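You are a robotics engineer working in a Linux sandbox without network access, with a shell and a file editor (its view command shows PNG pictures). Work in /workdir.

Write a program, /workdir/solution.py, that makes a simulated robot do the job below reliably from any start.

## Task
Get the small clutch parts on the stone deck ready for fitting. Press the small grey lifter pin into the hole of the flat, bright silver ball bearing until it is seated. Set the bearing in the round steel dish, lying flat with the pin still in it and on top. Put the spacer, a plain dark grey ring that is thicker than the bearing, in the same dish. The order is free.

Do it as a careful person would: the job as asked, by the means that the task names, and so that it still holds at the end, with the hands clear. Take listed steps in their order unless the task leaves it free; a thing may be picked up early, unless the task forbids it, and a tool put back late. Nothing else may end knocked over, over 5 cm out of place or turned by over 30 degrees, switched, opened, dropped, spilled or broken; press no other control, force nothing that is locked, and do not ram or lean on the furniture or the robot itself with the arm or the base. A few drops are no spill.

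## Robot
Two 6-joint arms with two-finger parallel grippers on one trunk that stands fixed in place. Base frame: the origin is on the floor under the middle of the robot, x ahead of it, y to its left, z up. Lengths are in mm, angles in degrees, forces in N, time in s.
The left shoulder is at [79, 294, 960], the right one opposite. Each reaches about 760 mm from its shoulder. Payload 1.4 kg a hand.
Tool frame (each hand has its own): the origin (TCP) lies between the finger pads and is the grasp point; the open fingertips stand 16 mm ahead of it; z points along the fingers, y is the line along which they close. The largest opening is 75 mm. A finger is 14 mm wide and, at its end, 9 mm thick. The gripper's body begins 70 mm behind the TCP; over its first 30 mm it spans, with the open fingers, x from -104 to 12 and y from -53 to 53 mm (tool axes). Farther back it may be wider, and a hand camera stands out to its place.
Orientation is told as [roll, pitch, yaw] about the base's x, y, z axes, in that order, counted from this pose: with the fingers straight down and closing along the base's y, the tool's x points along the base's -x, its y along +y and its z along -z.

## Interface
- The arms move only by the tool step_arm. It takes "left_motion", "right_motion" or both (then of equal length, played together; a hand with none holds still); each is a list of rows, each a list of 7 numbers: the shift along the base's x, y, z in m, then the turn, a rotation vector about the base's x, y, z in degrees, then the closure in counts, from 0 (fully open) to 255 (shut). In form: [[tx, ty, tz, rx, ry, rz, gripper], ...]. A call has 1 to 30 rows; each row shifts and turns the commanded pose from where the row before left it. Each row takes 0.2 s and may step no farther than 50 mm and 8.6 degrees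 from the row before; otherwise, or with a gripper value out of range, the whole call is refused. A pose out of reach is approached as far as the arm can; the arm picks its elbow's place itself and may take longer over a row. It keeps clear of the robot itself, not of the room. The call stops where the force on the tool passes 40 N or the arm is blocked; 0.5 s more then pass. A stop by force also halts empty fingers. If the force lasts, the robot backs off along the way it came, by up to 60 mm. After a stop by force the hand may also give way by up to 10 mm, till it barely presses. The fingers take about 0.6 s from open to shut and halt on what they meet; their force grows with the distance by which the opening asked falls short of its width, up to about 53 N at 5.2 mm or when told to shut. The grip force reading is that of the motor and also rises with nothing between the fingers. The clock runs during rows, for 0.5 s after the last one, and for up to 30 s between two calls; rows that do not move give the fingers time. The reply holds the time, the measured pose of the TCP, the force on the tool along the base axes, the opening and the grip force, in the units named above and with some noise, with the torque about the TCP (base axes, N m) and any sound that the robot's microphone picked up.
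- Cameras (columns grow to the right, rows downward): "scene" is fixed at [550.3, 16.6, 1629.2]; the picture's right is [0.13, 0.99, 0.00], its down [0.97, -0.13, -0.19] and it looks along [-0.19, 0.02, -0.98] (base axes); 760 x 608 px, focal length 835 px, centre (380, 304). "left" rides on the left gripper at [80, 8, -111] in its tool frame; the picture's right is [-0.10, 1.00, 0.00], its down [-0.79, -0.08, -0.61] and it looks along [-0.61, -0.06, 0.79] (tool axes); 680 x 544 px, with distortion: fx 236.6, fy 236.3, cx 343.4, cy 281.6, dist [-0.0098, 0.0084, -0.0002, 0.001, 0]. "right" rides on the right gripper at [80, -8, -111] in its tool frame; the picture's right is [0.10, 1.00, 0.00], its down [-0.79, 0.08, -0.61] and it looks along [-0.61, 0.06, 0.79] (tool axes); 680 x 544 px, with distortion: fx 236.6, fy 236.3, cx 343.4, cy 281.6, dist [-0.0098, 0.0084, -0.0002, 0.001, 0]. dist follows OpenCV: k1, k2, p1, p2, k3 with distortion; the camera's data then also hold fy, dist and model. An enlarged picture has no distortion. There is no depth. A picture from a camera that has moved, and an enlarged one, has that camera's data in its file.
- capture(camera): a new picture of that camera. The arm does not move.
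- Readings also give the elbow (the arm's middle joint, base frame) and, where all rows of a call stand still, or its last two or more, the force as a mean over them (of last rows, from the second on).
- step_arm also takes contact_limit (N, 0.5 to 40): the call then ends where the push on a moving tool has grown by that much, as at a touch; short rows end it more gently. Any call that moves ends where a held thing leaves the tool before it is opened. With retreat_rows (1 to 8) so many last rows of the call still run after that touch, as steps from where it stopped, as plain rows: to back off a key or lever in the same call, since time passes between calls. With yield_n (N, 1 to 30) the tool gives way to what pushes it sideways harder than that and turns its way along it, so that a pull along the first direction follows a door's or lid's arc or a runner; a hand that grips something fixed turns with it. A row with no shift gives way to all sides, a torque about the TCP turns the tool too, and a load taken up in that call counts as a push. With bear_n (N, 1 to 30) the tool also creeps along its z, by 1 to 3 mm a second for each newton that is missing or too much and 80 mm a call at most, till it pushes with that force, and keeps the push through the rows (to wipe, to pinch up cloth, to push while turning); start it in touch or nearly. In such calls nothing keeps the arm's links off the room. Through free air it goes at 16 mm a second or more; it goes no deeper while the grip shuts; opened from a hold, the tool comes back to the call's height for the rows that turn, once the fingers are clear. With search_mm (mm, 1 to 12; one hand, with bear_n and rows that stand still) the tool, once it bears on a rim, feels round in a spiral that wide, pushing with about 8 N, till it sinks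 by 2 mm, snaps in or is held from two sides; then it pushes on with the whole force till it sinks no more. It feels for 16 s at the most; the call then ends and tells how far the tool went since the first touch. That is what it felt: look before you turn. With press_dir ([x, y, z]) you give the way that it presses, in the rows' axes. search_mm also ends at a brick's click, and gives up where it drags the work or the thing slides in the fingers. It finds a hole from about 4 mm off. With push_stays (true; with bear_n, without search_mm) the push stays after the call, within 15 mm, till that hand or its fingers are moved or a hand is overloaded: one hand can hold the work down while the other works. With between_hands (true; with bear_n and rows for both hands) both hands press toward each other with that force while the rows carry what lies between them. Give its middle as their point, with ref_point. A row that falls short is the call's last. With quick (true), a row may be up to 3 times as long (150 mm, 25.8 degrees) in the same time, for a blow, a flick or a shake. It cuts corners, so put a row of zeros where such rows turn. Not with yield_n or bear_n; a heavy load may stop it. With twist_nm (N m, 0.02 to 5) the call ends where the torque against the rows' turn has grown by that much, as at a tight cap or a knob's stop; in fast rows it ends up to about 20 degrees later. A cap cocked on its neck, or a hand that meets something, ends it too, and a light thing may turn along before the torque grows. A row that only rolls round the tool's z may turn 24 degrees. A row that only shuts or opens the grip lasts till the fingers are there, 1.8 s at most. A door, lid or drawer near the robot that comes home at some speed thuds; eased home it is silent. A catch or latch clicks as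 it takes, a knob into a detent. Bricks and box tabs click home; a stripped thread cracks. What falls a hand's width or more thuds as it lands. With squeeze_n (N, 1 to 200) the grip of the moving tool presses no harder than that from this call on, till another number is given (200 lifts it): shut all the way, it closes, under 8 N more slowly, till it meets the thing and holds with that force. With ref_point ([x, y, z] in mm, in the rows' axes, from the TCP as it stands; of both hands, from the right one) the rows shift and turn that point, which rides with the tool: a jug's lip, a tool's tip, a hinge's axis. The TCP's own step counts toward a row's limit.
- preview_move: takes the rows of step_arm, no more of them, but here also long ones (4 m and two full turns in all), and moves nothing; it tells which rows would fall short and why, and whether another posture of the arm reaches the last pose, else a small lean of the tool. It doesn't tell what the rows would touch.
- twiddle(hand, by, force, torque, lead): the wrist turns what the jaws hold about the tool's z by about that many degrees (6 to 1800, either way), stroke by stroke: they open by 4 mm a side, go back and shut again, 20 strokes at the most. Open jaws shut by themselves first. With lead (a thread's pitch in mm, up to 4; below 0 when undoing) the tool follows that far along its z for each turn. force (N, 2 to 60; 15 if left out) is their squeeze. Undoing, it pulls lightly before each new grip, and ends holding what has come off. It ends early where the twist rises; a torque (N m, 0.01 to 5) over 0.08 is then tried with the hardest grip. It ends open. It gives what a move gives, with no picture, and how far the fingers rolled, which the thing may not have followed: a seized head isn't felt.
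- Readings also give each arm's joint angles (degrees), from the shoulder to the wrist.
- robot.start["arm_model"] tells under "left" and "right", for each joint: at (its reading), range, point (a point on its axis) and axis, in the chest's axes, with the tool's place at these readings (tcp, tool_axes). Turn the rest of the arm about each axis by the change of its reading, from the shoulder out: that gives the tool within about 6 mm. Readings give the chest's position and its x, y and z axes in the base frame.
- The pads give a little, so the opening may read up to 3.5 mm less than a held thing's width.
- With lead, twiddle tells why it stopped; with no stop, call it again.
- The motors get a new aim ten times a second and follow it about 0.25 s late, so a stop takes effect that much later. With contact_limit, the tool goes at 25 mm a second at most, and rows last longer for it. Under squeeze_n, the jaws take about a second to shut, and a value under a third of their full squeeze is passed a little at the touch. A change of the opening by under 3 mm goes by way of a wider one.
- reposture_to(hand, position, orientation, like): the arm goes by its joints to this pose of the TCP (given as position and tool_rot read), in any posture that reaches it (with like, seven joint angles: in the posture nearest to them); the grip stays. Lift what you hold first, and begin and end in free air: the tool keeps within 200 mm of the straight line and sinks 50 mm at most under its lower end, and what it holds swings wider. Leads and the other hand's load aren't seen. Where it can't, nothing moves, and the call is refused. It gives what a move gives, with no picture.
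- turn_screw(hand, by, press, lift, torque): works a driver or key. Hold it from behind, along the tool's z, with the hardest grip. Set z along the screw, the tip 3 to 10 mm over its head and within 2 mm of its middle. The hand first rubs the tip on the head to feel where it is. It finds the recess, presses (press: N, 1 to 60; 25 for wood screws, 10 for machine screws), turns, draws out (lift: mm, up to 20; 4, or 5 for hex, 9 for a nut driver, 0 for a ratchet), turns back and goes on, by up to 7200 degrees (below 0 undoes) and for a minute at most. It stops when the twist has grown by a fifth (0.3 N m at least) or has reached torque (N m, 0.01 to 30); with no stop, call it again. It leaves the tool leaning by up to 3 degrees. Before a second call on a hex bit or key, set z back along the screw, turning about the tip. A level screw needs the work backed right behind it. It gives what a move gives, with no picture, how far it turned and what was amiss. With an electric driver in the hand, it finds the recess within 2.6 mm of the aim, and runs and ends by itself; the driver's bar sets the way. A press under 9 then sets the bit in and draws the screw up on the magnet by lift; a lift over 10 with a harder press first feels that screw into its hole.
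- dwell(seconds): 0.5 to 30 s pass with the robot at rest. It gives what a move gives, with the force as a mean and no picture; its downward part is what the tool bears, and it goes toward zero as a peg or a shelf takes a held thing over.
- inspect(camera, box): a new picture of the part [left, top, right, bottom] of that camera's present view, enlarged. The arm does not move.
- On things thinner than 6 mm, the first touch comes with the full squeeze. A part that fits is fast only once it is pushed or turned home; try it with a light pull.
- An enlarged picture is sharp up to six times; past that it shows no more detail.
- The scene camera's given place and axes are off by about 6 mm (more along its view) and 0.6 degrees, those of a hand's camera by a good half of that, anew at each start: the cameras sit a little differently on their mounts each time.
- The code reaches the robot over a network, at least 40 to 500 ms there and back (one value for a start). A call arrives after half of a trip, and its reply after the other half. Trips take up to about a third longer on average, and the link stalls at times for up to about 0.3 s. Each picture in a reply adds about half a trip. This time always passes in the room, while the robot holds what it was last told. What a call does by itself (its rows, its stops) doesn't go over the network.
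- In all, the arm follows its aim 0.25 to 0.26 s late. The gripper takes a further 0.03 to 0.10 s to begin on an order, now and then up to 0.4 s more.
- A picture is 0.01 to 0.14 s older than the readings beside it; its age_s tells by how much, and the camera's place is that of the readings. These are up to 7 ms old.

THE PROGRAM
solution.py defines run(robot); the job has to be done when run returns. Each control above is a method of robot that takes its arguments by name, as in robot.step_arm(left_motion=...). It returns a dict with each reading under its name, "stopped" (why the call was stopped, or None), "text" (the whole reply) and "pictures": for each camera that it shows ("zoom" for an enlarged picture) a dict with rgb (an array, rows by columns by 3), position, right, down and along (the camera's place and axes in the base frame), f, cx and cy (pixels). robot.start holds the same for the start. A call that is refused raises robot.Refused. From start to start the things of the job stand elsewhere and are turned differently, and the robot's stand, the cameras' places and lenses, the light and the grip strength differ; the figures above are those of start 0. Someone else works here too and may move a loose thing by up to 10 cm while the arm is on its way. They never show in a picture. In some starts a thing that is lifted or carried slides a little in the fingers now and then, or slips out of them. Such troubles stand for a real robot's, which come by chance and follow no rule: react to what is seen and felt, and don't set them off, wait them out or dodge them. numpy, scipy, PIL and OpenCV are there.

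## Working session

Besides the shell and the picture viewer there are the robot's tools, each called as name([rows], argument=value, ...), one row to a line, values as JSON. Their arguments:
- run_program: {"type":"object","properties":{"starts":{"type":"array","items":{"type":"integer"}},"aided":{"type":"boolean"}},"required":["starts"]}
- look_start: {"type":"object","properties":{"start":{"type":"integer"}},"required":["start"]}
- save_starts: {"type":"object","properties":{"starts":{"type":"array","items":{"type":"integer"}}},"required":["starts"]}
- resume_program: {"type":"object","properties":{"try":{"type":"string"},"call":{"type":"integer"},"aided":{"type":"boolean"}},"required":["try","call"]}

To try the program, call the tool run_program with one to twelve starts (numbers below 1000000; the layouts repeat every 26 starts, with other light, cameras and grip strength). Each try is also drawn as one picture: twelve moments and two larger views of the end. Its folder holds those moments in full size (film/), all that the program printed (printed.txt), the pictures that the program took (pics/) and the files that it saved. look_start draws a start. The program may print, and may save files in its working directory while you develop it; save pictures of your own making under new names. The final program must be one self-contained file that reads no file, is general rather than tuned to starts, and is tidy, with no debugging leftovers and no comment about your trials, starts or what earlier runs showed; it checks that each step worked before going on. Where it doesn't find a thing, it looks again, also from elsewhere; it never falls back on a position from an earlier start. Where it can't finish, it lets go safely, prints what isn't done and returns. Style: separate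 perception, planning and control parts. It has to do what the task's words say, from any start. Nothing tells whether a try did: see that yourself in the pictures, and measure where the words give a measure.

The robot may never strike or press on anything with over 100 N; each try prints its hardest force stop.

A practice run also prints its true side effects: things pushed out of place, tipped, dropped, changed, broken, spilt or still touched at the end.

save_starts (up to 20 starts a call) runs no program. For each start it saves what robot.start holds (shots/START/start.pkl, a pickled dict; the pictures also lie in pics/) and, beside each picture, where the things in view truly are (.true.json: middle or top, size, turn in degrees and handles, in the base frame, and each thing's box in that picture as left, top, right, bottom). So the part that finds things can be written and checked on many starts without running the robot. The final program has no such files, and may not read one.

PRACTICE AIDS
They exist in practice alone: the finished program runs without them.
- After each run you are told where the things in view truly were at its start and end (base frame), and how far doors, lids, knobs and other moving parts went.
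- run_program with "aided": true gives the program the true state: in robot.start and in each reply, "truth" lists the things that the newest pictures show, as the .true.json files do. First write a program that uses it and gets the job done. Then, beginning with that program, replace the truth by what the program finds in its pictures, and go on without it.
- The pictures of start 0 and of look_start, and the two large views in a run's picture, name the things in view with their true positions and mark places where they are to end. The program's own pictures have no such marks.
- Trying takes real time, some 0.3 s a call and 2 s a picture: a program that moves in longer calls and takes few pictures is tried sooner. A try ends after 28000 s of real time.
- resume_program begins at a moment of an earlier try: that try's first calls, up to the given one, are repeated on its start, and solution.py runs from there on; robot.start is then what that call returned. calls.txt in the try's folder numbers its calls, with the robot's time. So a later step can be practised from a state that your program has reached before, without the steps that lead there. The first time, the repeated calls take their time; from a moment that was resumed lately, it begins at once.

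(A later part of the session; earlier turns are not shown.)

```bash
cd /workdir/runs/003_start0; ls . pics; cat calls.txt; grep -v -E "^left_|^chest" printed.txt | cut -c1-900 | head -120
```

```text
.:
calls.txt
film
film.png
pics
printed.txt
solution.py

pics:
000_left.json
000_left.png
000_right.json
000_right.png
000_scene.json
000_scene.png
001_zoom.json
001_zoom.png
002_zoom.json
002_zoom.png
003_zoom.json
003_zoom.png
007_zoom.json
007_zoom.png
009_zoom.json
009_zoom.png
015_zoom.json
015_zoom.png
020_zoom.json
020_zoom.png
023_zoom.json
023_zoom.png
1 0.3 s inspect
2 0.8 s inspect
3 1.3 s inspect
4 4.2 s step_arm
5 5.8 s step_arm
6 6.2 s inspect
7 7.8 s step_arm
8 8.2 s inspect
9 10.2 s step_arm
10 11.9 s step_arm
11 13.8 s step_arm
12 15.5 s step_arm
13 15.9 s inspect
14 17.7 s step_arm
15 19.4 s step_arm
16 21.1 s step_arm
17 21.4 s inspect
18 23.1 s step_arm
19 23.5 s inspect
['Refused', 'start']
[{'name': 'clutch release bearing', 'centre': [460.0, -123.0, 724.0], 'size': [28.0, 26.0, 8.0], 'yaw': -48.0, 'tilt': 0, 'foot_top_z': [720.0, 728.0]}, {'name': 'steel parts dish', 'centre': [523.0, 166.0, 741.0], 'size': [150.0, 146.0, 42.0], 'yaw': -120.0, 'tilt': 0, 'foot_top_z': [720.0, 762.0]}, {'name': 'spacer ring', 'centre': [566.0, 5.0, 727.0], 'size': [30.0, 26.0, 14.0], 'yaw': -31.0, 'tilt': 0, 'foot_top_z': [720.0, 734.0]}, {'name': 'clutch lifter pin', 'centre': [540.0, -130.0, 731.0], 'size': [19.0, 19.0, 22.0], 'yaw': -90.0, 'tilt': 0, 'foot_top_z': [720.0, 742.0]}]
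{'position': array([ 550.3,   16.6, 1629.2]), 'right': array([0.1296, 0.9916, 0.    ]), 'down': array([ 0.9732, -0.1272, -0.1916]), 'along': array([-0.19  ,  0.0248, -0.9815]), 'f': 8463.7, 'cx': 1778.4, 'cy': -1530.1, 'age_s': 0.029, 'rgb': (608, 760, 3)}
{'position': array([ 550.3,   16.6, 1629.2]), 'right': array([0.1296, 0.9916, 0.    ]), 'down': array([ 0.9732, -0.1272, -0.1916]), 'along': array([-0.19  ,  0.0248, -0.9815]), 'f': 8463.7, 'cx': 1778.4, 'cy': -770.1, 'age_s': 0.038, 'rgb': (608, 760, 3)}
{'position': array([ 550.3,   16.6, 1629.2]), 'right': array([0.1296, 0.9916, 0.    ]), 'down': array([ 0.9732, -0.1272, -0.1916]), 'along': array([-0.19  ,  0.0248, -0.9815]), 'f': 8463.7, 'cx': 461.1, 'cy': -1601.1, 'age_s': 0.04, 'rgb': (608, 760, 3)}
10.13 times; it has an f, cx and cy of its own
[540, -130, 850] t: 4.2
right_position: [527.2, -118.6, 884.5]
right_tool_rot: [3.4, -8.1, -0.2]
right_wrist_force: [-12.0, -3.3, -4.0]
right_torque: [0.32, -0.88, 0.0]
right_finger_gap: 75.1
right_finger_force: 0.1
right_joint angles: [19.4, 65.4, 0.0, 25.0, 80.8, 89.5, 19.4]
right_elbow: [306.1, -213.4, 1068.3]
right hand out of reach, approached as far as the arm can: row 9 (row 9: joint 4 at its end (1 is at the shoulder); short by 25.0 mm and 0.0 degrees)
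right joints allow a turn about the tool's z of: [100.0, -140.0]
[540, -130, 790] t: 5.8
right_position: [492.9, -131.1, 810.3]
right_tool_rot: [0.0, 1.4, 0.0]
right_wrist_force: [13.7, 5.5, -1.3]
right_mean force: [12.22, 4.66, -1.55]
right_torque: [-0.07, 0.1, -0.01]
right_finger_gap: 75.1
right_finger_force: 0.1
right_joint angles: [19.4, 65.4, 0.0, 43.1, 72.8, 89.5, 19.3]
right_elbow: [306.1, -213.4, 1068.3]
right joints allow a turn about the tool's z of: [100.0, -140.0]
{'position': array([ 414.5, -138.5,  926.9]), 'right': array([-0.0972,  0.9953,  0.0036]), 'down': array([0.7983, 0.0758, 0.5976]), 'along': array([ 0.5944,  0.061 , -0.8018]), 'f': 892.0, 'cx': 353.1, 'cy': 308.9, 'age_s': 0.042, 'rgb': (545, 680, 3)}
[540, -130, 760] t: 7.8
right_position: [491.0, -132.4, 783.4]
right_tool_rot: [0.2, 0.7, 0.0]
right_wrist_force: [7.7, 3.4, -0.9]
right_mean force: [8.27, 3.3, -0.67]
right_torque: [-0.03, 0.03, -0.05]
right_finger_gap: 75.1
right_finger_force: 0.1
right_joint angles: [19.3, 64.8, 0.0, 50.2, 65.6, 89.5, 19.3]
right_elbow: [305.8, -210.1, 1071.1]
right joints allow a turn about the tool's z of: [100.0, -140.0]
[540, -130, 760] t: 10.2
right_position: [490.8, -132.4, 783.1]
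right_tool_rot: [0.3, 0.5, 0.0]
right_wrist_force: [7.6, 2.6, -0.8]
right_mean force: [9.07, 3.3, -1.16]
right_torque: [0.0, 0.04, -0.03]
right_finger_gap: 30.5
right_finger_force: 0.0
right_joint angles: [19.3, 64.4, 0.0, 50.9, 65.0, 89.6, 19.3]
right_elbow: [306.0, -215.1, 1074.0]
right joints allow a turn about the tool's z of: [100.0, -140.0]
[540, -130, 800] t: 11.9
right_position: [490.9, -132.4, 820.8]
right_tool_rot: [0.2, 0.7, 0.0]
right_wrist_force: [0.2, 1.4, -2.2]
right_mean force: [-1.97, -0.45, -2.1]
right_torque: [0.04, -0.06, -0.02]
right_finger_gap: 74.9
right_finger_force: 0.1
right_joint angles: [19.3, 62.7, 0.0, 45.7, 72.2, 89.6, 19.3]
right_elbow: [301.3, -214.3, 1080.4]
right joints allow a turn about the tool's z of: [100.0, -140.0]
[460, -123, 800] t: 13.8
right_position: [412.7, -129.1, 825.7]
right_tool_rot: [0.2, 0.7, 0.1]
right_wrist_force: [5.5, 2.2, -1.6]
right_mean force: [6.73, 2.45, -0.87]
right_torque: [-0.01, 0.04, 0.05]
right_finger_gap: 74.9
right_finger_force: 0.1
right_joint angles: [23.1, 42.5, 0.0, 82.0, 56.0, 89.5, 23.0]
right_elbow: [242.5, -222.4, 1154.4]
right joints allow a turn about the tool's z of: [90.0, -140.0]
[460, -123, 760] t: 15.5
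right_position: [418.3, -125.0, 796.9]
right_tool_rot: [0.9, -1.0, 0.1]
right_wrist_force: [-0.1, -1.4, 1.4]
right_mean force: [0.33, -0.08, 2.33]
right_torque: [-0.02, 0.07, 0.02]
right_finger_gap: 74.9
right_finger_force: 0.1
right_joint angles: [23.3, 44.8, 0.0, 84.6, 49.3, 89.5, 23.2]
right_elbow: [246.8, -217.9, 1148.2]
right joints allow a turn about the tool's z of: [90.0, -140.0]
[460, -123, 800] t: 17.7
right_position: [412.8, -126.8, 824.1]
right_tool_rot: [0.2, 0.6, 0.1]
right_wrist_force: [0.2, -0.1, -2.1]
right_mean force: [0.39, -0.53, -2.55]
right_torque: [0.0, -0.01, 0.07]
right_finger_gap: 74.9
right_finger_force: 0.1
right_joint angles: [23.4, 42.8, 0.0, 81.9, 55.8, 89.5, 23.3]
right_elbow: [244.2, -220.4, 1154.1]
right joints allow a turn about the tool's z of: [90.0, -150.0]
[566, 5, 800] t: 19.4
right_position: [496.9, -38.1, 833.3]
right_tool_rot: [3.2, -4.9, -0.1]
right_wrist_force: [-3.0, -2.0, 0.1]
right_torque: [0.33, -0.62, 0.03]
right_finger_gap: 74.9
right_finger_force: 0.0
right_joint angles: [28.4, 75.9, 0.0, 16.0, 82.2, 89.5, 28.4]
right_elbow: [305.5, -171.9, 1023.4]
right hand out of reach, approached as far as the arm can: row 4 (row 4: joint 4 at its end (1 is at the shoulder); short by 11.0 mm and 0.0 degrees)
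right joints allow a turn about the tool's z of: [90.0, 0.0]
[566, 5, 760] t: 21.1
right_position: [478.0, -48.4, 788.7]
right_tool_rot: [0.5, 0.0, 0.0]
right_wrist_force: [8.2, 4.4, -0.2]
right_mean force: [3.98, 1.7, -0.02]
right_torque: [-0.01, 0.05, 0.02]
right_finger_gap: 74.9
right_finger_force: 0.1
right_joint angles: [28.4, 73.3, 0.0, 31.9, 74.5, 89.5, 28.4]
right_elbow: [299.4, -172.0, 1034.9]
right joints allow a turn about the tool's z of: [90.0, -150.0]
[566, 5, 830] t: 23.1
right_position: [508.9, -31.2, 844.8]
right_tool_rot: [5.1, -8.4, -0.3]
```

View /workdir/runs/003_start0/film.png

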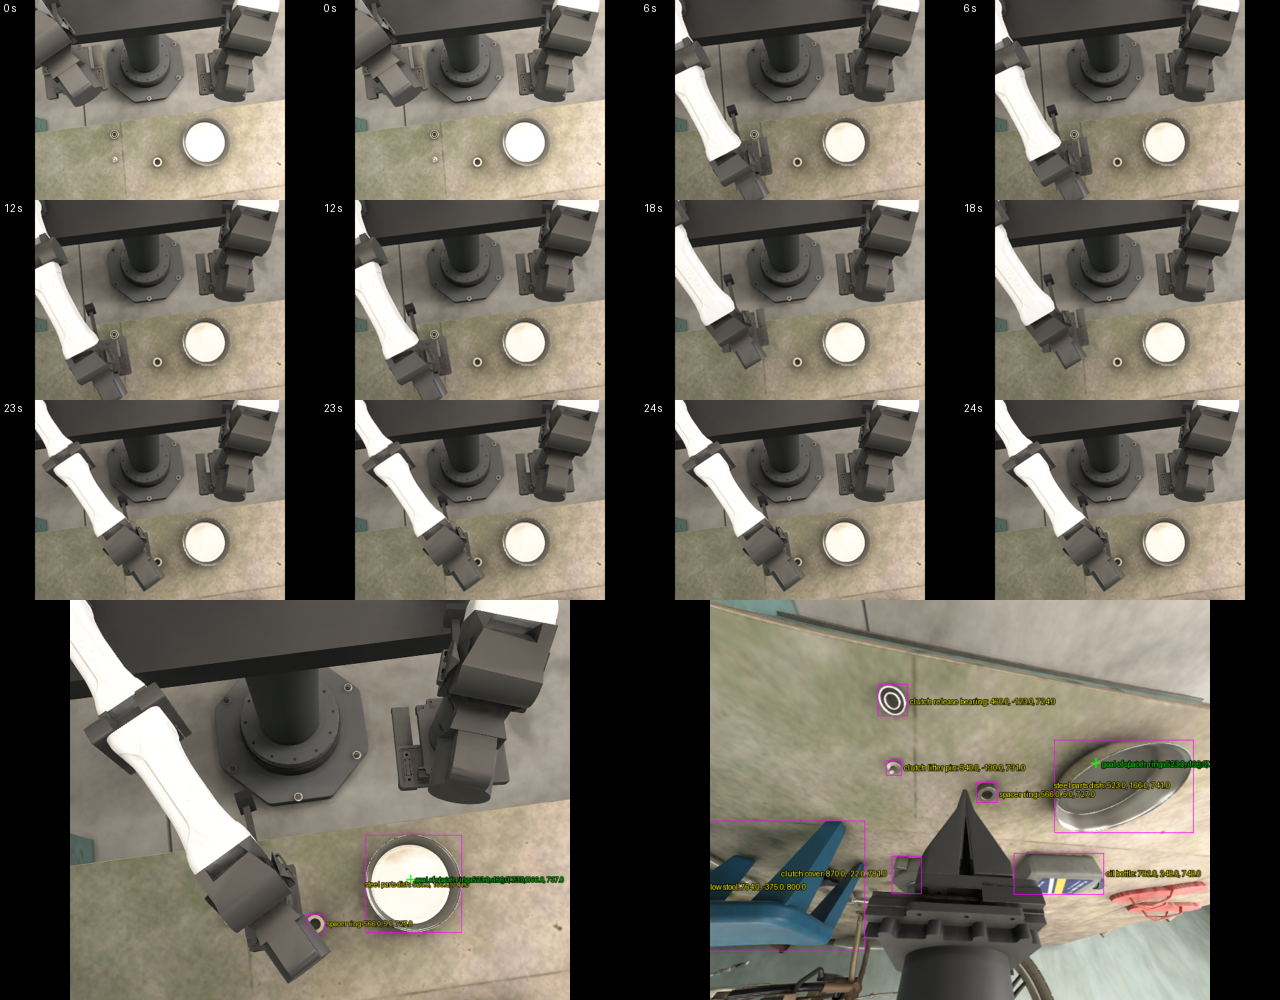

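```bash
cd /workdir; cat > mont.py <<'E'
import sys,cv2,numpy as np
# usage: mont.py out cols width files...
out,cols,w=sys.argv[1],int(sys.argv[2]),int(sys.argv[3])
ims=[]
for f in sys.argv[4:]:
    im=cv2.imread(f); im=cv2.resize(im,(w,int(w*0.8)),interpolation=cv2.INTER_AREA)
    p=f.split('/'); cv2.putText(im,(p[-3][:12] if len(p)>2 else '')+' '+p[-1][:-4],(4,14),0,0.45,(0,255,255),1); ims.append(im)
while len(ims)%cols: ims.append(ims[0]*0)
cv2.imwrite(out,np.vstack([np.hstack(ims[i:i+cols]) for i in range(0,len(ims),cols)]))
E
python3 mont.py pics/a.png 4 480 runs/003_start0/pics/*zoom.png
```

```text
(no output)
```

View /workdir/pics/a.png

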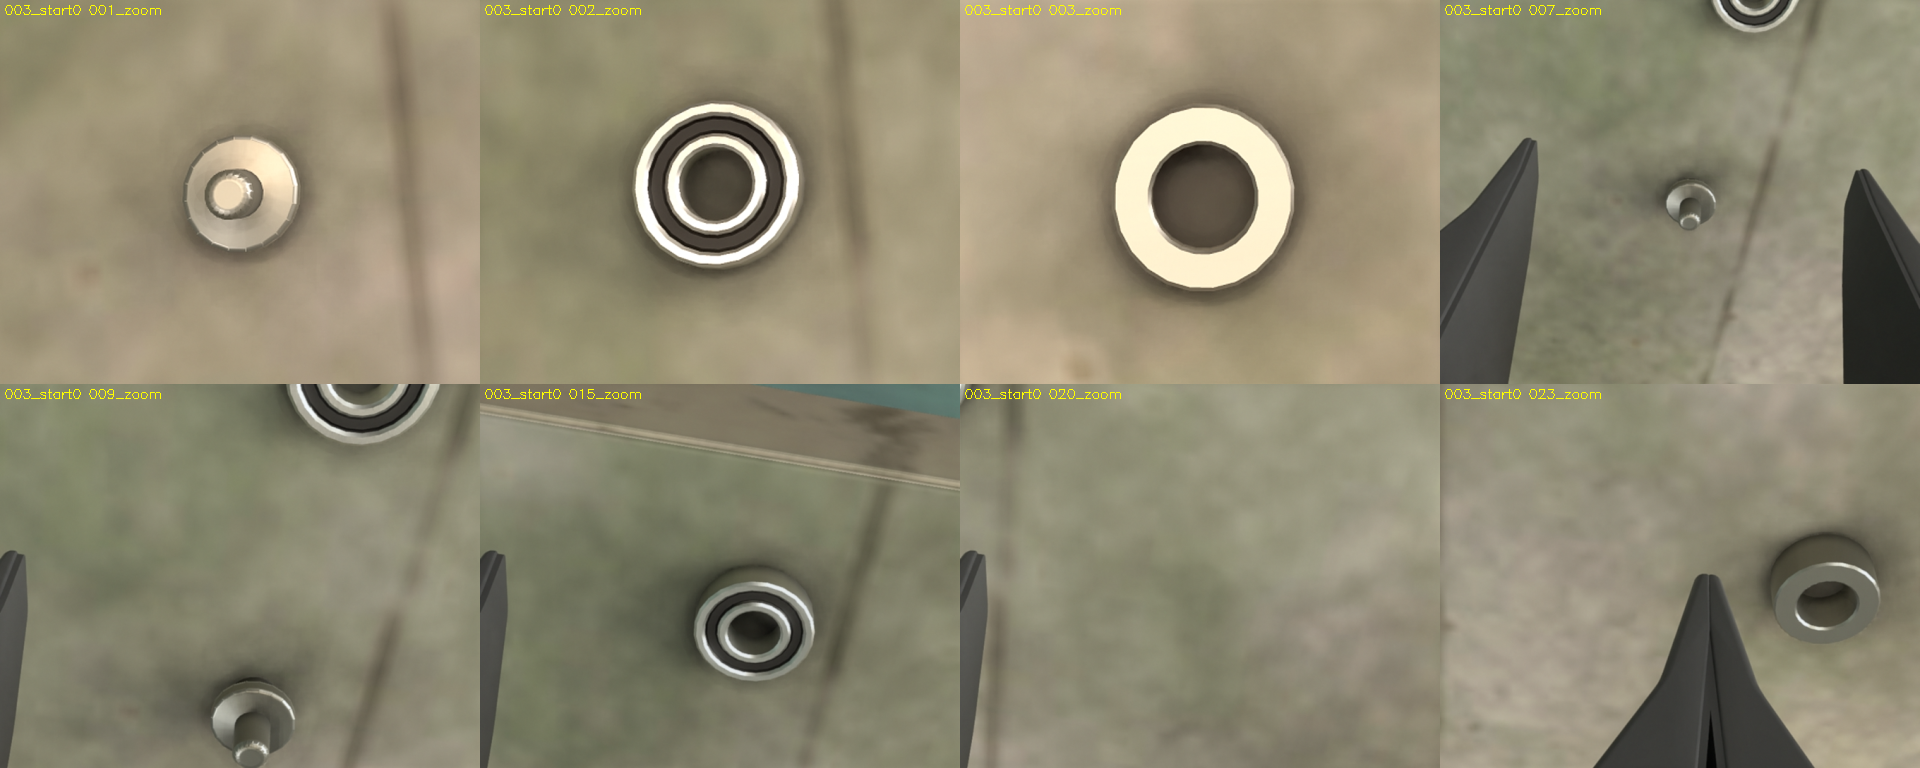

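```bash
cd /workdir; cat > kin.py <<'E'
import numpy as np
from scipy.spatial.transform import Rotation as Rot
R0=np.diag([-1.,1,-1])
IDX=[0,1,3,4,5,6]
def rotm(v):
    a=np.linalg.norm(v)
    if a<1e-12: return np.eye(3)
    k=v/a; K=np.array([[0,-k[2],k[1]],[k[2],0,-k[0]],[-k[1],k[0],0]])
    return np.eye(3)+np.sin(a)*K+(1-np.cos(a))*K@K
def rotv(R): return Rot.from_matrix(R).as_rotvec()
def rpy2R(r): return Rot.from_euler('xyz',r,degrees=True).as_matrix()@R0
def R2rpy(R): return Rot.from_matrix(R@R0).as_euler('xyz',degrees=True)
class Kin:
    def __init__(s,start,hand):
        m=start['arm_model'][hand]; c=np.array(start['chest position'])
        s.at=np.array(m['at'])[IDX]; s.lim=np.array(m['range'])[IDX]
        s.pt=np.array(m['point'])[IDX]+c; s.ax=np.array(m['axis'])[IDX]; s.ax/=np.linalg.norm(s.ax,axis=1)[:,None]
        s.tcp=np.array(m['tcp'])+c; s.R=Rot.from_matrix(np.array(m['tool_axes']).T).as_matrix()
    def fk(s,q,jac=False):
        R=np.eye(3); t=np.zeros(3); A=[];P=[]
        for i in range(6):
            A.append(R@s.ax[i]);P.append(R@s.pt[i]+t)
            Ri=rotm(s.ax[i]*np.radians(q[i]-s.at[i]))
            t=t+R@(s.pt[i]-Ri@s.pt[i]); R=R@Ri
        p=R@s.tcp+t
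        if jac:
            A=np.array(A);P=np.array(P)
            return p,R@s.R,np.vstack([np.cross(A,p-P).T,A.T])*np.pi/180,P
        return p,R@s.R
    def ik(s,p,R,q0,n=60):
        q=np.array(q0,float); W=np.array([1,1,1,200,200,200.])
        for _ in range(n):
            pp,RR,J,_=s.fk(q,True)
            e=np.r_[p-pp,rotv(R@RR.T)]*W
            if np.linalg.norm(e)<1e-3: break
            J=J*W[:,None]
            d=np.linalg.solve(J.T@J+1e-3*np.eye(6),J.T@e)
            d*=min(1,15/np.abs(d).max())
            q=np.clip(q+d,s.lim[:,0],s.lim[:,1])
        return q,np.linalg.norm(e)
E
python3 - <<'E'
import pickle,numpy as np,re
from kin import *
np.set_printoptions(precision=2,suppress=True,linewidth=150)
st=pickle.load(open('shots/0/start.pkl','rb'))
k=Kin(st,'right')
t=open('runs/003_start0/printed.txt').read()
for p,r,q in zip(*[[np.array(eval(x)) for x in re.findall(n+r': (\[.*\])',t)] for n in ('right_position','right_tool_rot','right_joint angles')]):
    pp,R=k.fk(q[IDX]); print(pp-p,R2rpy(R)-r)
for h in ('left','right'):
    k=Kin(st,h)
    p,R,J,P=k.fk([0,90,0,0,90,0],True); print(p,R,P,J[3:].T*180/np.pi,sep='\n')
k=Kin(st,'right')
for th in range(0,70,5):
  out=[]
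  for z in (735,800):
    best=None
    for r in range(400,800,2):
        q,e=k.ik(np.array([60+r,-300,z]),rpy2R([0,-th,0]),best[1] if best else [0,50,60,50,90,0])
        if e<0.1: best=(r,q)
        elif best: break
    out.append(best)
  print(th,out)
E
```

```text
[ 0.15  0.11 -0.1 ] [ 0.02 -0.03 -0.01]
[-0.17  0.34 -0.51] [ 0.04 -0.01  0.09]
[-0.06  0.16  0.01] [ 0.08  0.03 -0.  ]
[ 0.43 -0.05  0.43] [-0.02 -0.09 -0.  ]
[-0.12 -0.21  0.03] [-0.02 -0.   -0.  ]
[ 0.2  -0.2  -0.29] [ 0.07 -0.05 -0.  ]
[ 0.19 -0.26  0.15] [ 0.07  0.   -0.  ]
[-0.15 -0.15 -0.45] [ 0.06  0.06 -0.  ]
[ 0.23 -0.2  -0.06] [ 0.06 -0.05 -0.02]
[ 0.21 -0.13  0.41] [ 0.09 -0.03 -0.  ]
[-0.45  0.06 -0.4 ] [0.04 0.02 0.07]
[829.35 299.82 975.92]
[[-0.  0.  1.]
 [ 0.  1. -0.]
 [-1.  0. -0.]]
[[  60.    299.9   919.  ]
 [  80.02  299.92  959.9 ]
 [ 344.02  299.85  959.95]
 [ 589.04  299.87 1019.88]
 [ 662.98  299.91 1059.43]
 [ 698.34  299.86 1019.93]]
[[ 0.  0. -1.]
 [ 0.  1.  0.]
 [ 0.  1. -0.]
 [ 0.  1. -0.]
 [ 0. -0.  1.]
 [-1.  0.  0.]]
[ 829.31 -300.11  975.93]
[[ 0. -0.  1.]
 [ 0.  1.  0.]
 [-1.  0.  0.]]
[[  60.   -300.1   919.  ]
 [  79.97 -300.1   959.9 ]
 [ 343.95 -300.09  959.91]
 [ 588.98 -300.05 1019.95]
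 [ 662.94 -300.11 1059.48]
 [ 698.28 -300.07 1019.95]]
[[ 0.  0.  1.]
 [-0.  1.  0.]
 [-0.  1. -0.]
 [-0.  1.  0.]
 [ 0.  0. -1.]
 [ 1.  0.  0.]]
0 [(492, array([ 0.01, 88.29, 13.77, 77.95, 90.  ,  0.01])), (486, array([ 0.01, 81.04, 13.77, 85.19, 90.  ,  0.01]))]
5 [(512, array([ 0.01, 84.49, 20.86, 69.65, 90.  ,  0.01])), (506, array([ 0.01, 78.15, 18.99, 77.87, 90.  ,  0.01]))]
10 [(534, array([ 0.01, 86.14, 17.26, 66.61, 90.  ,  0.01])), (526, array([ 0.01, 76.1 , 22.88, 71.02, 90.  ,  0.01]))]
15 [(554, array([ 0.01, 83.56, 22.7 , 58.74, 90.  ,  0.01])), (548, array([ 0.01, 77.05, 21.15, 66.8 , 90.  ,  0.01]))]
20 [(576, array([ 0.01, 85.09, 20.18, 54.73, 90.01,  0.01])), (570, array([ 0.01, 78.14, 19.54, 62.32, 90.01,  0.01]))]
25 [(596, array([ 0.01, 84.08, 23.26, 47.67, 90.01,  0.01])), (592, array([ 0.01, 79.94, 16.9 , 58.16, 90.01,  0.01]))]
30 [(618, array([ 0.01, 87.71, 17.27, 45.02, 90.01,  0.01])), (612, array([ 0.01, 77.96, 22.37, 49.68, 90.01,  0.01]))]
35 [(638, array([ 0.01, 89.99, 14.42, 40.59, 90.01,  0.01])), (634, array([ 0.01, 81.33, 17.33, 46.34, 90.01,  0.01]))]
40 [(656, array([ 0.01, 88.21, 20.29, 31.51, 90.01,  0.01])), (654, array([ 0.01, 82.23, 17.73, 40.05, 90.01,  0.01]))]
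45 [(674, array([ 0.01, 90.21, 18.75, 26.04, 90.01,  0.01])), (672, array([ 0.01, 81.3 , 22.18, 31.52, 90.01,  0.01]))]
50 [(690, array([ 0.01, 91.11, 19.85, 19.04, 90.01,  0.01])), (690, array([ 0.01, 82.94, 21.77, 25.29, 90.01,  0.01]))]
55 [(704, array([ 0.01, 91.68, 21.95, 11.37, 90.01,  0.  ])), (706, array([ 0.01, 83.96, 22.95, 18.1 , 90.01,  0.  ]))]
60 [(718, array([ 0.01, 96.75, 15.12,  8.13, 90.01,  0.  ])), (722, array([ 0.01, 88.12, 17.98, 13.9 , 90.01,  0.  ]))]
65 [(728, array([ 0.01, 96.52, 19.49, -1.  , 90.01,  0.  ])), (734, array([ 0.01, 88.38, 21.28,  5.34, 90.01,  0.  ]))]
```

```bash
cd /workdir; cat > exp_head.py <<'E'
import pickle
np.set_printoptions(precision=2,suppress=True,linewidth=170)
LOG=[]
class Arm:
    def __init__(s,robot,hand):
        s.r=robot; s.h=hand; s.k=Kin(robot.start,hand); s.last=robot.start
        s.qc=s.q(); s.g=0
    def q(s):
        l=s.last
        return s.k.ik(np.array(l[s.h+'_position']),rpy2R(l[s.h+'_tool_rot']),np.array(l[s.h+'_joint angles'])[IDX])[0]
    def qr(s): return np.array(s.last[s.h+'_joint angles'])[IDX]
    def rows(s,qs,g=None,**kw):
        if g is not None: s.g=g
        rows=[]; p,R=s.k.fk(s.qc)
        for q in qs:
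            p2,R2=s.k.fk(q); rows.append([*((p2-p)/1000),*np.degrees(rotv(R2@R.T)),s.g]); p,R=p2,R2
        s.qc=np.array(qs[-1],float)
        s.last=s.r.step_arm(**{s.h+'_motion':[[float(v) for v in r] for r in rows]},**kw)
        LOG.append(dict(kind='move',hand=s.h,qc=s.qc.copy(),qs=np.array(qs),rep={k:v for k,v in s.last.items() if k!='pictures'}))
        if 'out of reach' in s.last['text'] or s.last['stopped']: print([l for l in s.last['text'].split('\n') if 'reach' in l],s.last['stopped'])
        return s.last
    def goq(s,q,hold=1,n=None,**kw):
        p,R=s.k.fk(s.qc); p2,R2=s.k.fk(q)
        n=n or int(max(1,np.ceil(np.linalg.norm(p2-p)/25),np.ceil(np.degrees(np.linalg.norm(rotv(R2@R.T)))/5),np.ceil(np.abs(q-s.qc).max()/5)))
        return s.rows([s.qc+(q-s.qc)*(i+1)/n for i in range(n)]+[q]*hold,**kw)
    def pose(s,p,th,roll=0):
        b=s.k.pt[0]; az=np.degrees(np.arctan2(p[1]-b[1],p[0]-b[0]))
        R=rpy2R([0,-th,az])@rotm(np.radians([0,0,roll]))
        q,e=s.k.ik(np.array(p,float),R,[s.qc[0],55,60,45,90,s.qc[5]])
        if e>0.1: print('IK fail',p,th,e)
        return q
    def pic(s,cam=None,box=None):
        cam=cam or s.h
        r=s.r.inspect(camera=cam,box=[float(b) for b in box]) if box is not None else s.r.capture(camera=cam)
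        LOG.append(dict(kind='pic',cam=cam,hand=s.h,rep=r,move={k:v for k,v in s.last.items() if k!='pictures'},qc=s.qc.copy()))
        return r
def save(robot): pickle.dump(dict(start=robot.start,log=LOG),open('log.pkl','wb'))
E
cat > e2.py <<'E'
def run(robot):
    a=Arm(robot,'right')
    def show(t): print(t,'cmd',a.qc,'err',a.qr()-a.qc,'F',a.last['right_wrist_force'])
    a.goq(a.qc,hold=3); show('still')
    q0=a.pose([520,-150,830],25)
    a.goq(q0); show('go')
    a.goq(q0,hold=5); show('wait')
    for sg in (1,-1,1):
        for i in range(8 if sg<0 else 5):
            a.goq(a.qc+sg*0.6,hold=0); show('step%+d'%sg)
    for d in (4,-4,4,-4):
        a.goq(q0+d,n=3); show('big')
        a.goq(q0,n=3); show('back')
    for d in (4,-4):
        a.goq(q0+d,n=3)
        a.goq(q0,n=12); show('back slow')
    for d in (1,-1):
        a.goq(q0+4*d,n=3)
        qs=[]
        for i,am in enumerate(np.linspace(2.4,0.2,12)): qs+= [q0-d*am*(-1)**i]*2
        a.rows(qs+[q0]); show('dither')
    for p,th in (([420,-150,800],5),([600,-100,800],40),([450,0,900],20)):
        q0=a.pose(p,th)
        for d in (4,-4):
            a.goq(q0+d); a.goq(q0,n=3); show(str(p))
    save(robot)
E
cat kin.py exp_head.py e2.py > solution.py
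```

```text
(no output)
```

run_program(starts=[0,1], aided=true)

```text
start 0: the program crashed; ended at 53 s after 35 calls; force stops 0; side effects: none; picture: runs/004_start0/film.png
truly, at the start (base frame, mm): clutch release bearing middle [460.0, -123.0, 724.0], turned -48.0 degrees; steel parts dish middle [523.0, 166.0, 741.0], turned -120.0 degrees; spacer ring middle [566.0, 5.0, 727.0], turned -31.0 degrees; clutch lifter pin middle [540.0, -130.0, 731.0], turned -90.0 degrees
truly, at the end (base frame, mm): clutch release bearing middle [460.0, -123.0, 724.0], turned -48.0 degrees; steel parts dish middle [523.0, 166.0, 741.0], turned -120.0 degrees; spacer ring middle [566.0, 5.0, 727.0], turned -31.0 degrees; clutch lifter pin middle [540.0, -130.0, 731.0], turned -90.0 degrees; low stool middle [764.0, -375.0, 800.0], turned -90.0 degrees; clutch cover middle [870.0, -22.0, 781.0], turned -82.0 degrees
 0.03  0.78  0.52  0.39  0.3  -0.  ] F [-1.3, 0.0, -2.4]
step+1 cmd [16.87 38.62 85.18 27.61 88.8  -1.2 ] err [-0.27  0.28 -0.08 -0.21 -0.2  -0.4 ] F [3.5, 1.1, -0.3]
step+1 cmd [17.47 39.22 85.78 28.21 89.4  -0.6 ] err [-0.37 -0.32 -0.18 -0.11 -0.3  -0.2 ] F [4.2, 1.2, 0.9]
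step+1 cmd [18.07 39.82 86.38 28.81 90.    0.  ] err [-0.37 -0.82  0.02 -0.01 -0.4  -0.6 ] F [-1.6, -0.8, 1.3]
step+1 cmd [18.67 40.42 86.98 29.41 90.6   0.6 ] err [-0.27 -1.12 -0.08 -0.21 -0.3  -0.2 ] F [2.4, 1.4, 0.8]
step+1 cmd [19.27 41.02 87.58 30.01 91.2   1.2 ] err [-0.27 -0.92  0.52 -0.51 -0.2  -0.3 ] F [3.5, 0.5, 0.6]
big cmd [22.07 43.82 90.38 32.81 94.    4.  ] err [-0.17 -0.72  0.02 -0.51 -0.5  -0.2 ] F [1.6, 0.1, 1.6]
back cmd [18.07 39.82 86.38 28.81 90.    0.  ] err [ 0.03  0.88 -0.08  0.29  0.4  -0.  ] F [3.3, 1.9, -1.0]
big cmd [14.07 35.82 82.38 24.81 86.   -4.  ] err [-0.17  1.28 -0.18  0.89  0.2  -0.3 ] F [-0.8, 0.4, -2.5]
back cmd [18.07 39.82 86.38 28.81 90.    0.  ] err [-0.47 -0.72  0.12 -0.81 -0.4  -0.5 ] F [-0.6, -1.0, 0.9]
big cmd [22.07 43.82 90.38 32.81 94.    4.  ] err [-0.27 -0.82  0.32 -0.81 -0.5  -0.2 ] F [-1.7, -0.8, 0.7]
back cmd [18.07 39.82 86.38 28.81 90.    0.  ] err [0.23 1.08 0.32 0.29 0.6  0.1 ] F [-0.9, 0.4, -1.3]
big cmd [14.07 35.82 82.38 24.81 86.   -4.  ] err [ 0.13  0.88  0.52  0.59  0.3  -0.  ] F [-0.7, -0.1, -1.7]
back cmd [18.07 39.82 86.38 28.81 90.    0.  ] err [ 0.03 -0.42 -0.68 -0.21 -0.2  -0.  ] F [0.9, -0.3, 0.6]
back slow cmd [18.07 39.82 86.38 28.81 90.    0.  ] err [ 0.13  0.58  1.02 -0.11  0.5   0.2 ] F [0.7, -0.4, -1.3]
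back slow cmd [18.07 39.82 86.38 28.81 90.    0.  ] err [-0.27 -0.22 -0.68 -0.21 -0.4  -0.3 ] F [2.6, -0.6, 1.1]
Traceback (most recent call last):
  File "solution.py", line 98, in run
    a.rows(qs+[q0]); show('dither')
    ~~~~~~^^^^^^^^^
  File "solution.py", line 58, in rows
    s.last=s.r.step_arm(**{s.h+'_motion':[[float(v) for v in r] for r in rows]},**kw)
           ~~~~~~~~~~~~^^^^^^^^^^^^^^^^^^^^^^^^^^^^^^^^^^^^^^^^^^^^^^^^^^^^^^^^^^^^^^
Refused: row 1 steps farther than a row can; nothing moved

start 1: the program crashed; ended at 56 s after 35 calls; force stops 0; side effects: none; picture: runs/004_start1/film.png
truly, at the start (base frame, mm): clutch release bearing middle [543.0, 22.0, 724.0], turned 73.0 degrees; steel parts dish middle [574.0, 180.0, 741.0], turned 59.0 degrees; spacer ring middle [641.0, -33.0, 727.0], turned 41.0 degrees; clutch lifter pin middle [540.0, -180.0, 731.0], turned -90.0 degrees
truly, at the end (base frame, mm): clutch release bearing middle [543.0, 22.0, 724.0], turned 73.0 degrees; steel parts dish middle [574.0, 180.0, 741.0], turned 59.0 degrees; spacer ring middle [641.0, -33.0, 727.0], turned 41.0 degrees; clutch lifter pin middle [540.0, -180.0, 731.0], turned -90.0 degrees; clutch cover middle [870.0, -72.0, 781.0], turned -82.0 degrees; low stool middle [764.0, -425.0, 800.0], turned -90.0 degrees
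err [0.33 0.89 0.17 0.45 0.5  0.3 ] F [4.9, 2.1, -1.1]
step+1 cmd [16.87 38.61 85.23 27.55 88.8  -1.2 ] err [-0.07  0.29  0.07 -0.45 -0.1  -0.2 ] F [-2.1, -0.6, -0.8]
step+1 cmd [17.47 39.21 85.83 28.15 89.4  -0.6 ] err [-0.27 -0.31  0.07 -0.45 -0.2  -0.3 ] F [1.4, -0.8, 0.6]
step+1 cmd [18.07 39.81 86.43 28.75 90.    0.  ] err [-0.37 -0.91 -0.13 -0.25 -0.4  -0.6 ] F [1.6, 0.5, 1.8]
step+1 cmd [18.67 40.41 87.03 29.35 90.6   0.6 ] err [-0.17 -0.91  0.17 -0.55 -0.4  -0.  ] F [-5.0, -2.5, 1.6]
step+1 cmd [19.27 41.01 87.63 29.95 91.2   1.2 ] err [-0.27 -0.71 -0.13 -0.55 -0.5  -0.5 ] F [0.6, 0.3, 1.7]
big cmd [22.07 43.81 90.43 32.75 94.    4.  ] err [-0.07 -0.01 -1.33  0.35 -0.4  -0.3 ] F [1.9, 0.1, 1.6]
back cmd [18.07 39.81 86.43 28.75 90.    0.  ] err [ 0.33  0.89  0.27 -0.05  0.5   0.3 ] F [-0.9, -0.2, -1.6]
big cmd [14.07 35.81 82.43 24.75 86.   -4.  ] err [0.73 1.19 0.17 0.25 0.7  0.4 ] F [0.4, 0.5, -1.9]
back cmd [18.07 39.81 86.43 28.75 90.    0.  ] err [ 0.23 -0.21 -1.03 -0.05 -0.1   0.2 ] F [-4.4, -2.6, 0.9]
big cmd [22.07 43.81 90.43 32.75 94.    4.  ] err [-0.27 -0.21 -0.13 -0.55 -0.4  -0.3 ] F [-0.9, -1.0, 1.3]
back cmd [18.07 39.81 86.43 28.75 90.    0.  ] err [ 0.43  0.49  1.57 -0.75  0.3   0.4 ] F [1.2, 0.6, -0.8]
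big cmd [14.07 35.81 82.43 24.75 86.   -4.  ] err [ 0.33  0.89  0.87 -0.25  0.4   0.3 ] F [5.4, 1.8, -1.1]
back cmd [18.07 39.81 86.43 28.75 90.    0.  ] err [-0.17 -1.01  0.37 -0.55 -0.3  -0.2 ] F [-0.7, -0.7, 1.7]
back slow cmd [18.07 39.81 86.43 28.75 90.    0.  ] err [ 0.03  1.29 -0.03  0.55  0.1  -0.  ] F [0.2, 0.1, -2.5]
back slow cmd [18.07 39.81 86.43 28.75 90.    0.  ] err [-0.27 -0.61 -0.23 -0.25 -0.2  -0.4 ] F [-0.5, -1.1, 1.1]
Traceback (most recent call last):
  File "solution.py", line 98, in run
    a.rows(qs+[q0]); show('dither')
    ~~~~~~^^^^^^^^^
  File "solution.py", line 58, in rows
    s.last=s.r.step_arm(**{s.h+'_motion':[[float(v) for v in r] for r in rows]},**kw)
           ~~~~~~~~~~~~^^^^^^^^^^^^^^^^^^^^^^^^^^^^^^^^^^^^^^^^^^^^^^^^^^^^^^^^^^^^^^
Refused: row 1 steps farther than a row can; nothing moved
```

```bash
cd /workdir; head -17 runs/004_start0/printed.txt; cat > e2.py <<'E'
def run(robot):
    a=Arm(robot,'right')
    def show(t):
        p,R=a.k.fk(a.qc)
        print('%-10s'%t,'t %.1f'%a.last['t'],'err',a.qr()-a.qc,'dp',np.array(a.last['right_position'])-p,'F',a.last['right_wrist_force'])
    def dw(n=2):
        for i in range(n):
            a.last=robot.dwell(seconds=0.5); show('  dwell')
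    for p,th in (([520,-150,800],25),([420,-150,780],5),([620,-100,790],40)):
        q0=a.pose(p,th)
        a.goq(q0); show('go'); dw(3)
        for d in (1,-1):
            a.goq(q0+2*d,n=3)
            qs=[]
            for i,am in enumerate(np.linspace(1.3,0.1,12)): qs+= [q0-d*am*(-1)**i*np.array([.6,1.3,1,.8,.7,.6])]*2
            a.rows(qs+[q0]); show('dither'); dw(1)
        for d in (1,-1):
            a.goq(q0+2*d,n=3)
            a.goq(q0,n=20); show('slow'); dw(1)
        for d in (1,-1):
            qa=a.pose(np.array(p)+[0,0,30*d],th)
            a.goq(qa,n=4,hold=3)
            a.goq(q0,n=15); show('vert'); dw(1)
    save(robot)
E
cat kin.py exp_head.py e2.py > solution.py
```

```text
still cmd [29.41 13.01 82.47 84.15 89.53 29.41] err [-0.01 -0.01  0.03 -0.05 -0.03 -0.11] F [0.1, -0.6, 0.5]
go cmd [18.07 39.82 86.38 28.81 90.    0.  ] err [ 0.23 -0.62 -0.08  0.39 -0.1   0.4 ] F [-1.8, 0.1, 1.4]
wait cmd [18.07 39.82 86.38 28.81 90.    0.  ] err [ 0.23 -0.52 -0.08  0.39 -0.1   0.4 ] F [-2.4, 0.1, 1.3]
step+1 cmd [18.67 40.42 86.98 29.41 90.6   0.6 ] err [-0.07 -0.22 -0.68  0.09 -0.2  -0.1 ] F [-1.9, -1.6, 0.8]
step+1 cmd [19.27 41.02 87.58 30.01 91.2   1.2 ] err [-0.07 -0.52 -0.28 -0.21 -0.5  -0.5 ] F [2.3, 0.2, 0.9]
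step+1 cmd [19.87 41.62 88.18 30.61 91.8   1.8 ] err [-0.37 -0.72 -0.18 -0.31 -0.7  -0.5 ] F [1.3, 0.3, 1.6]
step+1 cmd [20.47 42.22 88.78 31.21 92.4   2.4 ] err [-0.17 -0.62 -0.28 -0.31 -0.4  -0.5 ] F [1.1, -0.4, 1.8]
step+1 cmd [21.07 42.82 89.38 31.81 93.    3.  ] err [-0.07 -0.52 -0.58 -0.21 -0.1  -0.  ] F [0.3, -1.0, 1.7]
step-1 cmd [20.47 42.22 88.78 31.21 92.4   2.4 ] err [ 0.23  0.08  0.02  0.39 -0.   -0.1 ] F [-6.1, -2.1, 0.7]
step-1 cmd [19.87 41.62 88.18 30.61 91.8   1.8 ] err [0.13 0.48 0.12 0.59 0.3  0.1 ] F [1.0, 0.0, -2.3]
step-1 cmd [19.27 41.02 87.58 30.01 91.2   1.2 ] err [0.23 0.98 0.12 0.19 0.2  0.1 ] F [7.1, 3.5, -2.2]
step-1 cmd [18.67 40.42 86.98 29.41 90.6   0.6 ] err [ 0.33  1.08  0.62 -0.01  0.4   0.2 ] F [-2.0, 1.1, -1.5]
step-1 cmd [18.07 39.82 86.38 28.81 90.    0.  ] err [ 0.13  1.08  0.52  0.09  0.4  -0.1 ] F [1.3, 0.7, -1.7]
step-1 cmd [17.47 39.22 85.78 28.21 89.4  -0.6 ] err [ 0.13  1.08  0.22  0.29  0.1  -0.  ] F [0.0, -0.1, -1.9]
step-1 cmd [16.87 38.62 85.18 27.61 88.8  -1.2 ] err [0.23 0.88 0.32 0.39 0.4  0.4 ] F [4.0, 1.7, -0.8]
step-1 cmd [16.27 38.02 84.58 27.01 88.2  -1.8 ] err [ 0.03  0.78  0.52  0.39  0.3  -0.  ] F [-1.3, 0.0, -2.4]
step+1 cmd [16.87 38.62 85.18 27.61 88.8  -1.2 ] err [-0.27  0.28 -0.08 -0.21 -0.2  -0.4 ] F [3.5, 1.1, -0.3]
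```

run_program(starts=[2])

```text
start 2: the program crashed; ended at 9 s after 6 calls; force stops 0; side effects: none; picture: runs/005_start2/film.png
truly, at the start (base frame, mm): clutch release bearing middle [555.0, -182.0, 724.0], turned -68.0 degrees; steel parts dish middle [576.0, 130.0, 741.0], turned -91.0 degrees; spacer ring middle [658.0, -107.0, 727.0], turned -56.0 degrees; rag middle [540.0, -689.0, 727.0]
truly, at the end (base frame, mm): clutch release bearing middle [540.0, -238.0, 724.0], turned -73.0 degrees; steel parts dish middle [576.0, 130.0, 741.0], turned -91.0 degrees; spacer ring middle [658.0, -107.0, 727.0], turned -56.0 degrees; clutch lifter pin middle [590.0, -130.0, 731.0], turned -90.0 degrees; low stool middle [814.0, -375.0, 800.0], turned -90.0 degrees; oil dipstick middle [918.0, -101.0, 827.0], turned -82.0 degrees; clutch cover middle [920.0, -22.0, 781.0], turned -82.0 degrees
go         t 4.6 err [-0.06 -0.52  0.21  0.51 -0.2  -0.2 ] dp [-1.9 -0.6  2.1] F [-2.6, -1.6, 0.2]
  dwell    t 5.7 err [-0.06 -0.52  0.21  0.51 -0.2  -0.2 ] dp [-1.9 -0.6  2.1] F [-3.0, -1.4, 0.6]
  dwell    t 6.8 err [-0.06 -0.52  0.21  0.51 -0.2  -0.2 ] dp [-1.8 -0.6  2.1] F [-3.9, -0.8, 1.1]
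  dwell    t 7.8 err [-0.06 -0.52  0.21  0.51 -0.2  -0.2 ] dp [-1.8 -0.6  2.1] F [-3.1, -1.2, 1.5]
Traceback (most recent call last):
  File "solution.py", line 93, in run
    a.rows(qs+[q0]); show('dither'); dw(1)
    ~~~~~~^^^^^^^^^
  File "solution.py", line 58, in rows
    s.last=s.r.step_arm(**{s.h+'_motion':[[float(v) for v in r] for r in rows]},**kw)
           ~~~~~~~~~~~~^^^^^^^^^^^^^^^^^^^^^^^^^^^^^^^^^^^^^^^^^^^^^^^^^^^^^^^^^^^^^^
Refused: row 1 steps farther than a row can; nothing moved
```

```bash
cd /workdir; cat runs/005_start2/printed.txt
```

```text
go         t 4.6 err [-0.06 -0.52  0.21  0.51 -0.2  -0.2 ] dp [-1.9 -0.6  2.1] F [-2.6, -1.6, 0.2]
  dwell    t 5.7 err [-0.06 -0.52  0.21  0.51 -0.2  -0.2 ] dp [-1.9 -0.6  2.1] F [-3.0, -1.4, 0.6]
  dwell    t 6.8 err [-0.06 -0.52  0.21  0.51 -0.2  -0.2 ] dp [-1.8 -0.6  2.1] F [-3.9, -0.8, 1.1]
  dwell    t 7.8 err [-0.06 -0.52  0.21  0.51 -0.2  -0.2 ] dp [-1.8 -0.6  2.1] F [-3.1, -1.2, 1.5]
Traceback (most recent call last):
  File "solution.py", line 93, in run
    a.rows(qs+[q0]); show('dither'); dw(1)
    ~~~~~~^^^^^^^^^
  File "solution.py", line 58, in rows
    s.last=s.r.step_arm(**{s.h+'_motion':[[float(v) for v in r] for r in rows]},**kw)
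           ~~~~~~~~~~~~^^^^^^^^^^^^^^^^^^^^^^^^^^^^^^^^^^^^^^^^^^^^^^^^^^^^^^^^^^^^^^
Refused: row 1 steps farther than a row can; nothing moved
```

```bash
cd /workdir; sed -i 's/a.goq(q0+2\*d,n=3)$/a.goq(q0+1.3*d,n=3)/' e2.py; cat kin.py exp_head.py e2.py > solution.py
```

```text
(no output)
```

run_program(starts=[2], aided=true)

```text
start 2: the program crashed; ended at 9 s after 6 calls; force stops 0; side effects: none; picture: runs/006_start2/film.png
truly, at the start (base frame, mm): clutch release bearing middle [555.0, -182.0, 724.0], turned -68.0 degrees; steel parts dish middle [576.0, 130.0, 741.0], turned -91.0 degrees; spacer ring middle [658.0, -107.0, 727.0], turned -56.0 degrees; rag middle [540.0, -689.0, 727.0]
truly, at the end (base frame, mm): clutch release bearing middle [555.0, -182.0, 724.0], turned -68.0 degrees; steel parts dish middle [576.0, 130.0, 741.0], turned -91.0 degrees; spacer ring middle [658.0, -107.0, 727.0], turned -56.0 degrees; clutch lifter pin middle [590.0, -130.0, 731.0], turned -90.0 degrees; low stool middle [814.0, -375.0, 800.0], turned -90.0 degrees; oil dipstick middle [918.0, -101.0, 827.0], turned -82.0 degrees; clutch cover middle [920.0, -22.0, 781.0], turned -82.0 degrees
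go         t 4.6 err [-0.06 -0.62  0.21  0.71 -0.   -0.1 ] dp [-2.6 -1.   2.4] F [-3.9, -2.1, 0.2]
  dwell    t 5.7 err [-0.06 -0.62  0.21  0.71 -0.   -0.1 ] dp [-2.5 -0.9  2.5] F [-3.5, -1.6, 1.0]
  dwell    t 6.8 err [-0.06 -0.62  0.21  0.71 -0.   -0.1 ] dp [-2.5 -0.9  2.5] F [-5.3, -1.4, 1.2]
  dwell    t 7.8 err [-0.06 -0.62  0.21  0.71 -0.   -0.1 ] dp [-2.4 -0.9  2.5] F [-3.6, -2.5, 0.2]
Traceback (most recent call last):
  File "solution.py", line 93, in run
    a.rows(qs+[q0]); show('dither'); dw(1)
    ~~~~~~^^^^^^^^^
  File "solution.py", line 58, in rows
    s.last=s.r.step_arm(**{s.h+'_motion':[[float(v) for v in r] for r in rows]},**kw)
           ~~~~~~~~~~~~^^^^^^^^^^^^^^^^^^^^^^^^^^^^^^^^^^^^^^^^^^^^^^^^^^^^^^^^^^^^^^
Refused: row 1 steps farther than a row can; nothing moved
```

```bash
cd /workdir; grep -v dwell runs/006_start2/printed.txt; grep -A1 -E "^(dither|vert)" runs/006_start2/printed.txt | head -12
```

```text
go         t 4.6 err [-0.06 -0.62  0.21  0.71 -0.   -0.1 ] dp [-2.6 -1.   2.4] F [-3.9, -2.1, 0.2]
Traceback (most recent call last):
  File "solution.py", line 93, in run
    a.rows(qs+[q0]); show('dither'); dw(1)
    ~~~~~~^^^^^^^^^
  File "solution.py", line 58, in rows
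    s.last=s.r.step_arm(**{s.h+'_motion':[[float(v) for v in r] for r in rows]},**kw)
           ~~~~~~~~~~~~^^^^^^^^^^^^^^^^^^^^^^^^^^^^^^^^^^^^^^^^^^^^^^^^^^^^^^^^^^^^^^
Refused: row 1 steps farther than a row can; nothing moved
```

```bash
cd /workdir; python3 - <<'E'
s=open('e2.py').read()
s=s.replace("""            for i,am in enumerate(np.linspace(1.3,0.1,12)): qs+= [q0-d*am*(-1)**i*np.array([.6,1.3,1,.8,.7,.6])]*2
""","""            for i,am in enumerate(np.linspace(1.0,0.1,9)): qs+= [q0]+[q0-d*am*(-1)**i*np.array([.6,1.3,-1,.8,.7,.6])]*2
""")
open('e2.py','w').write(s)
E
cat kin.py exp_head.py e2.py > solution.py
```

```text
(no output)
```

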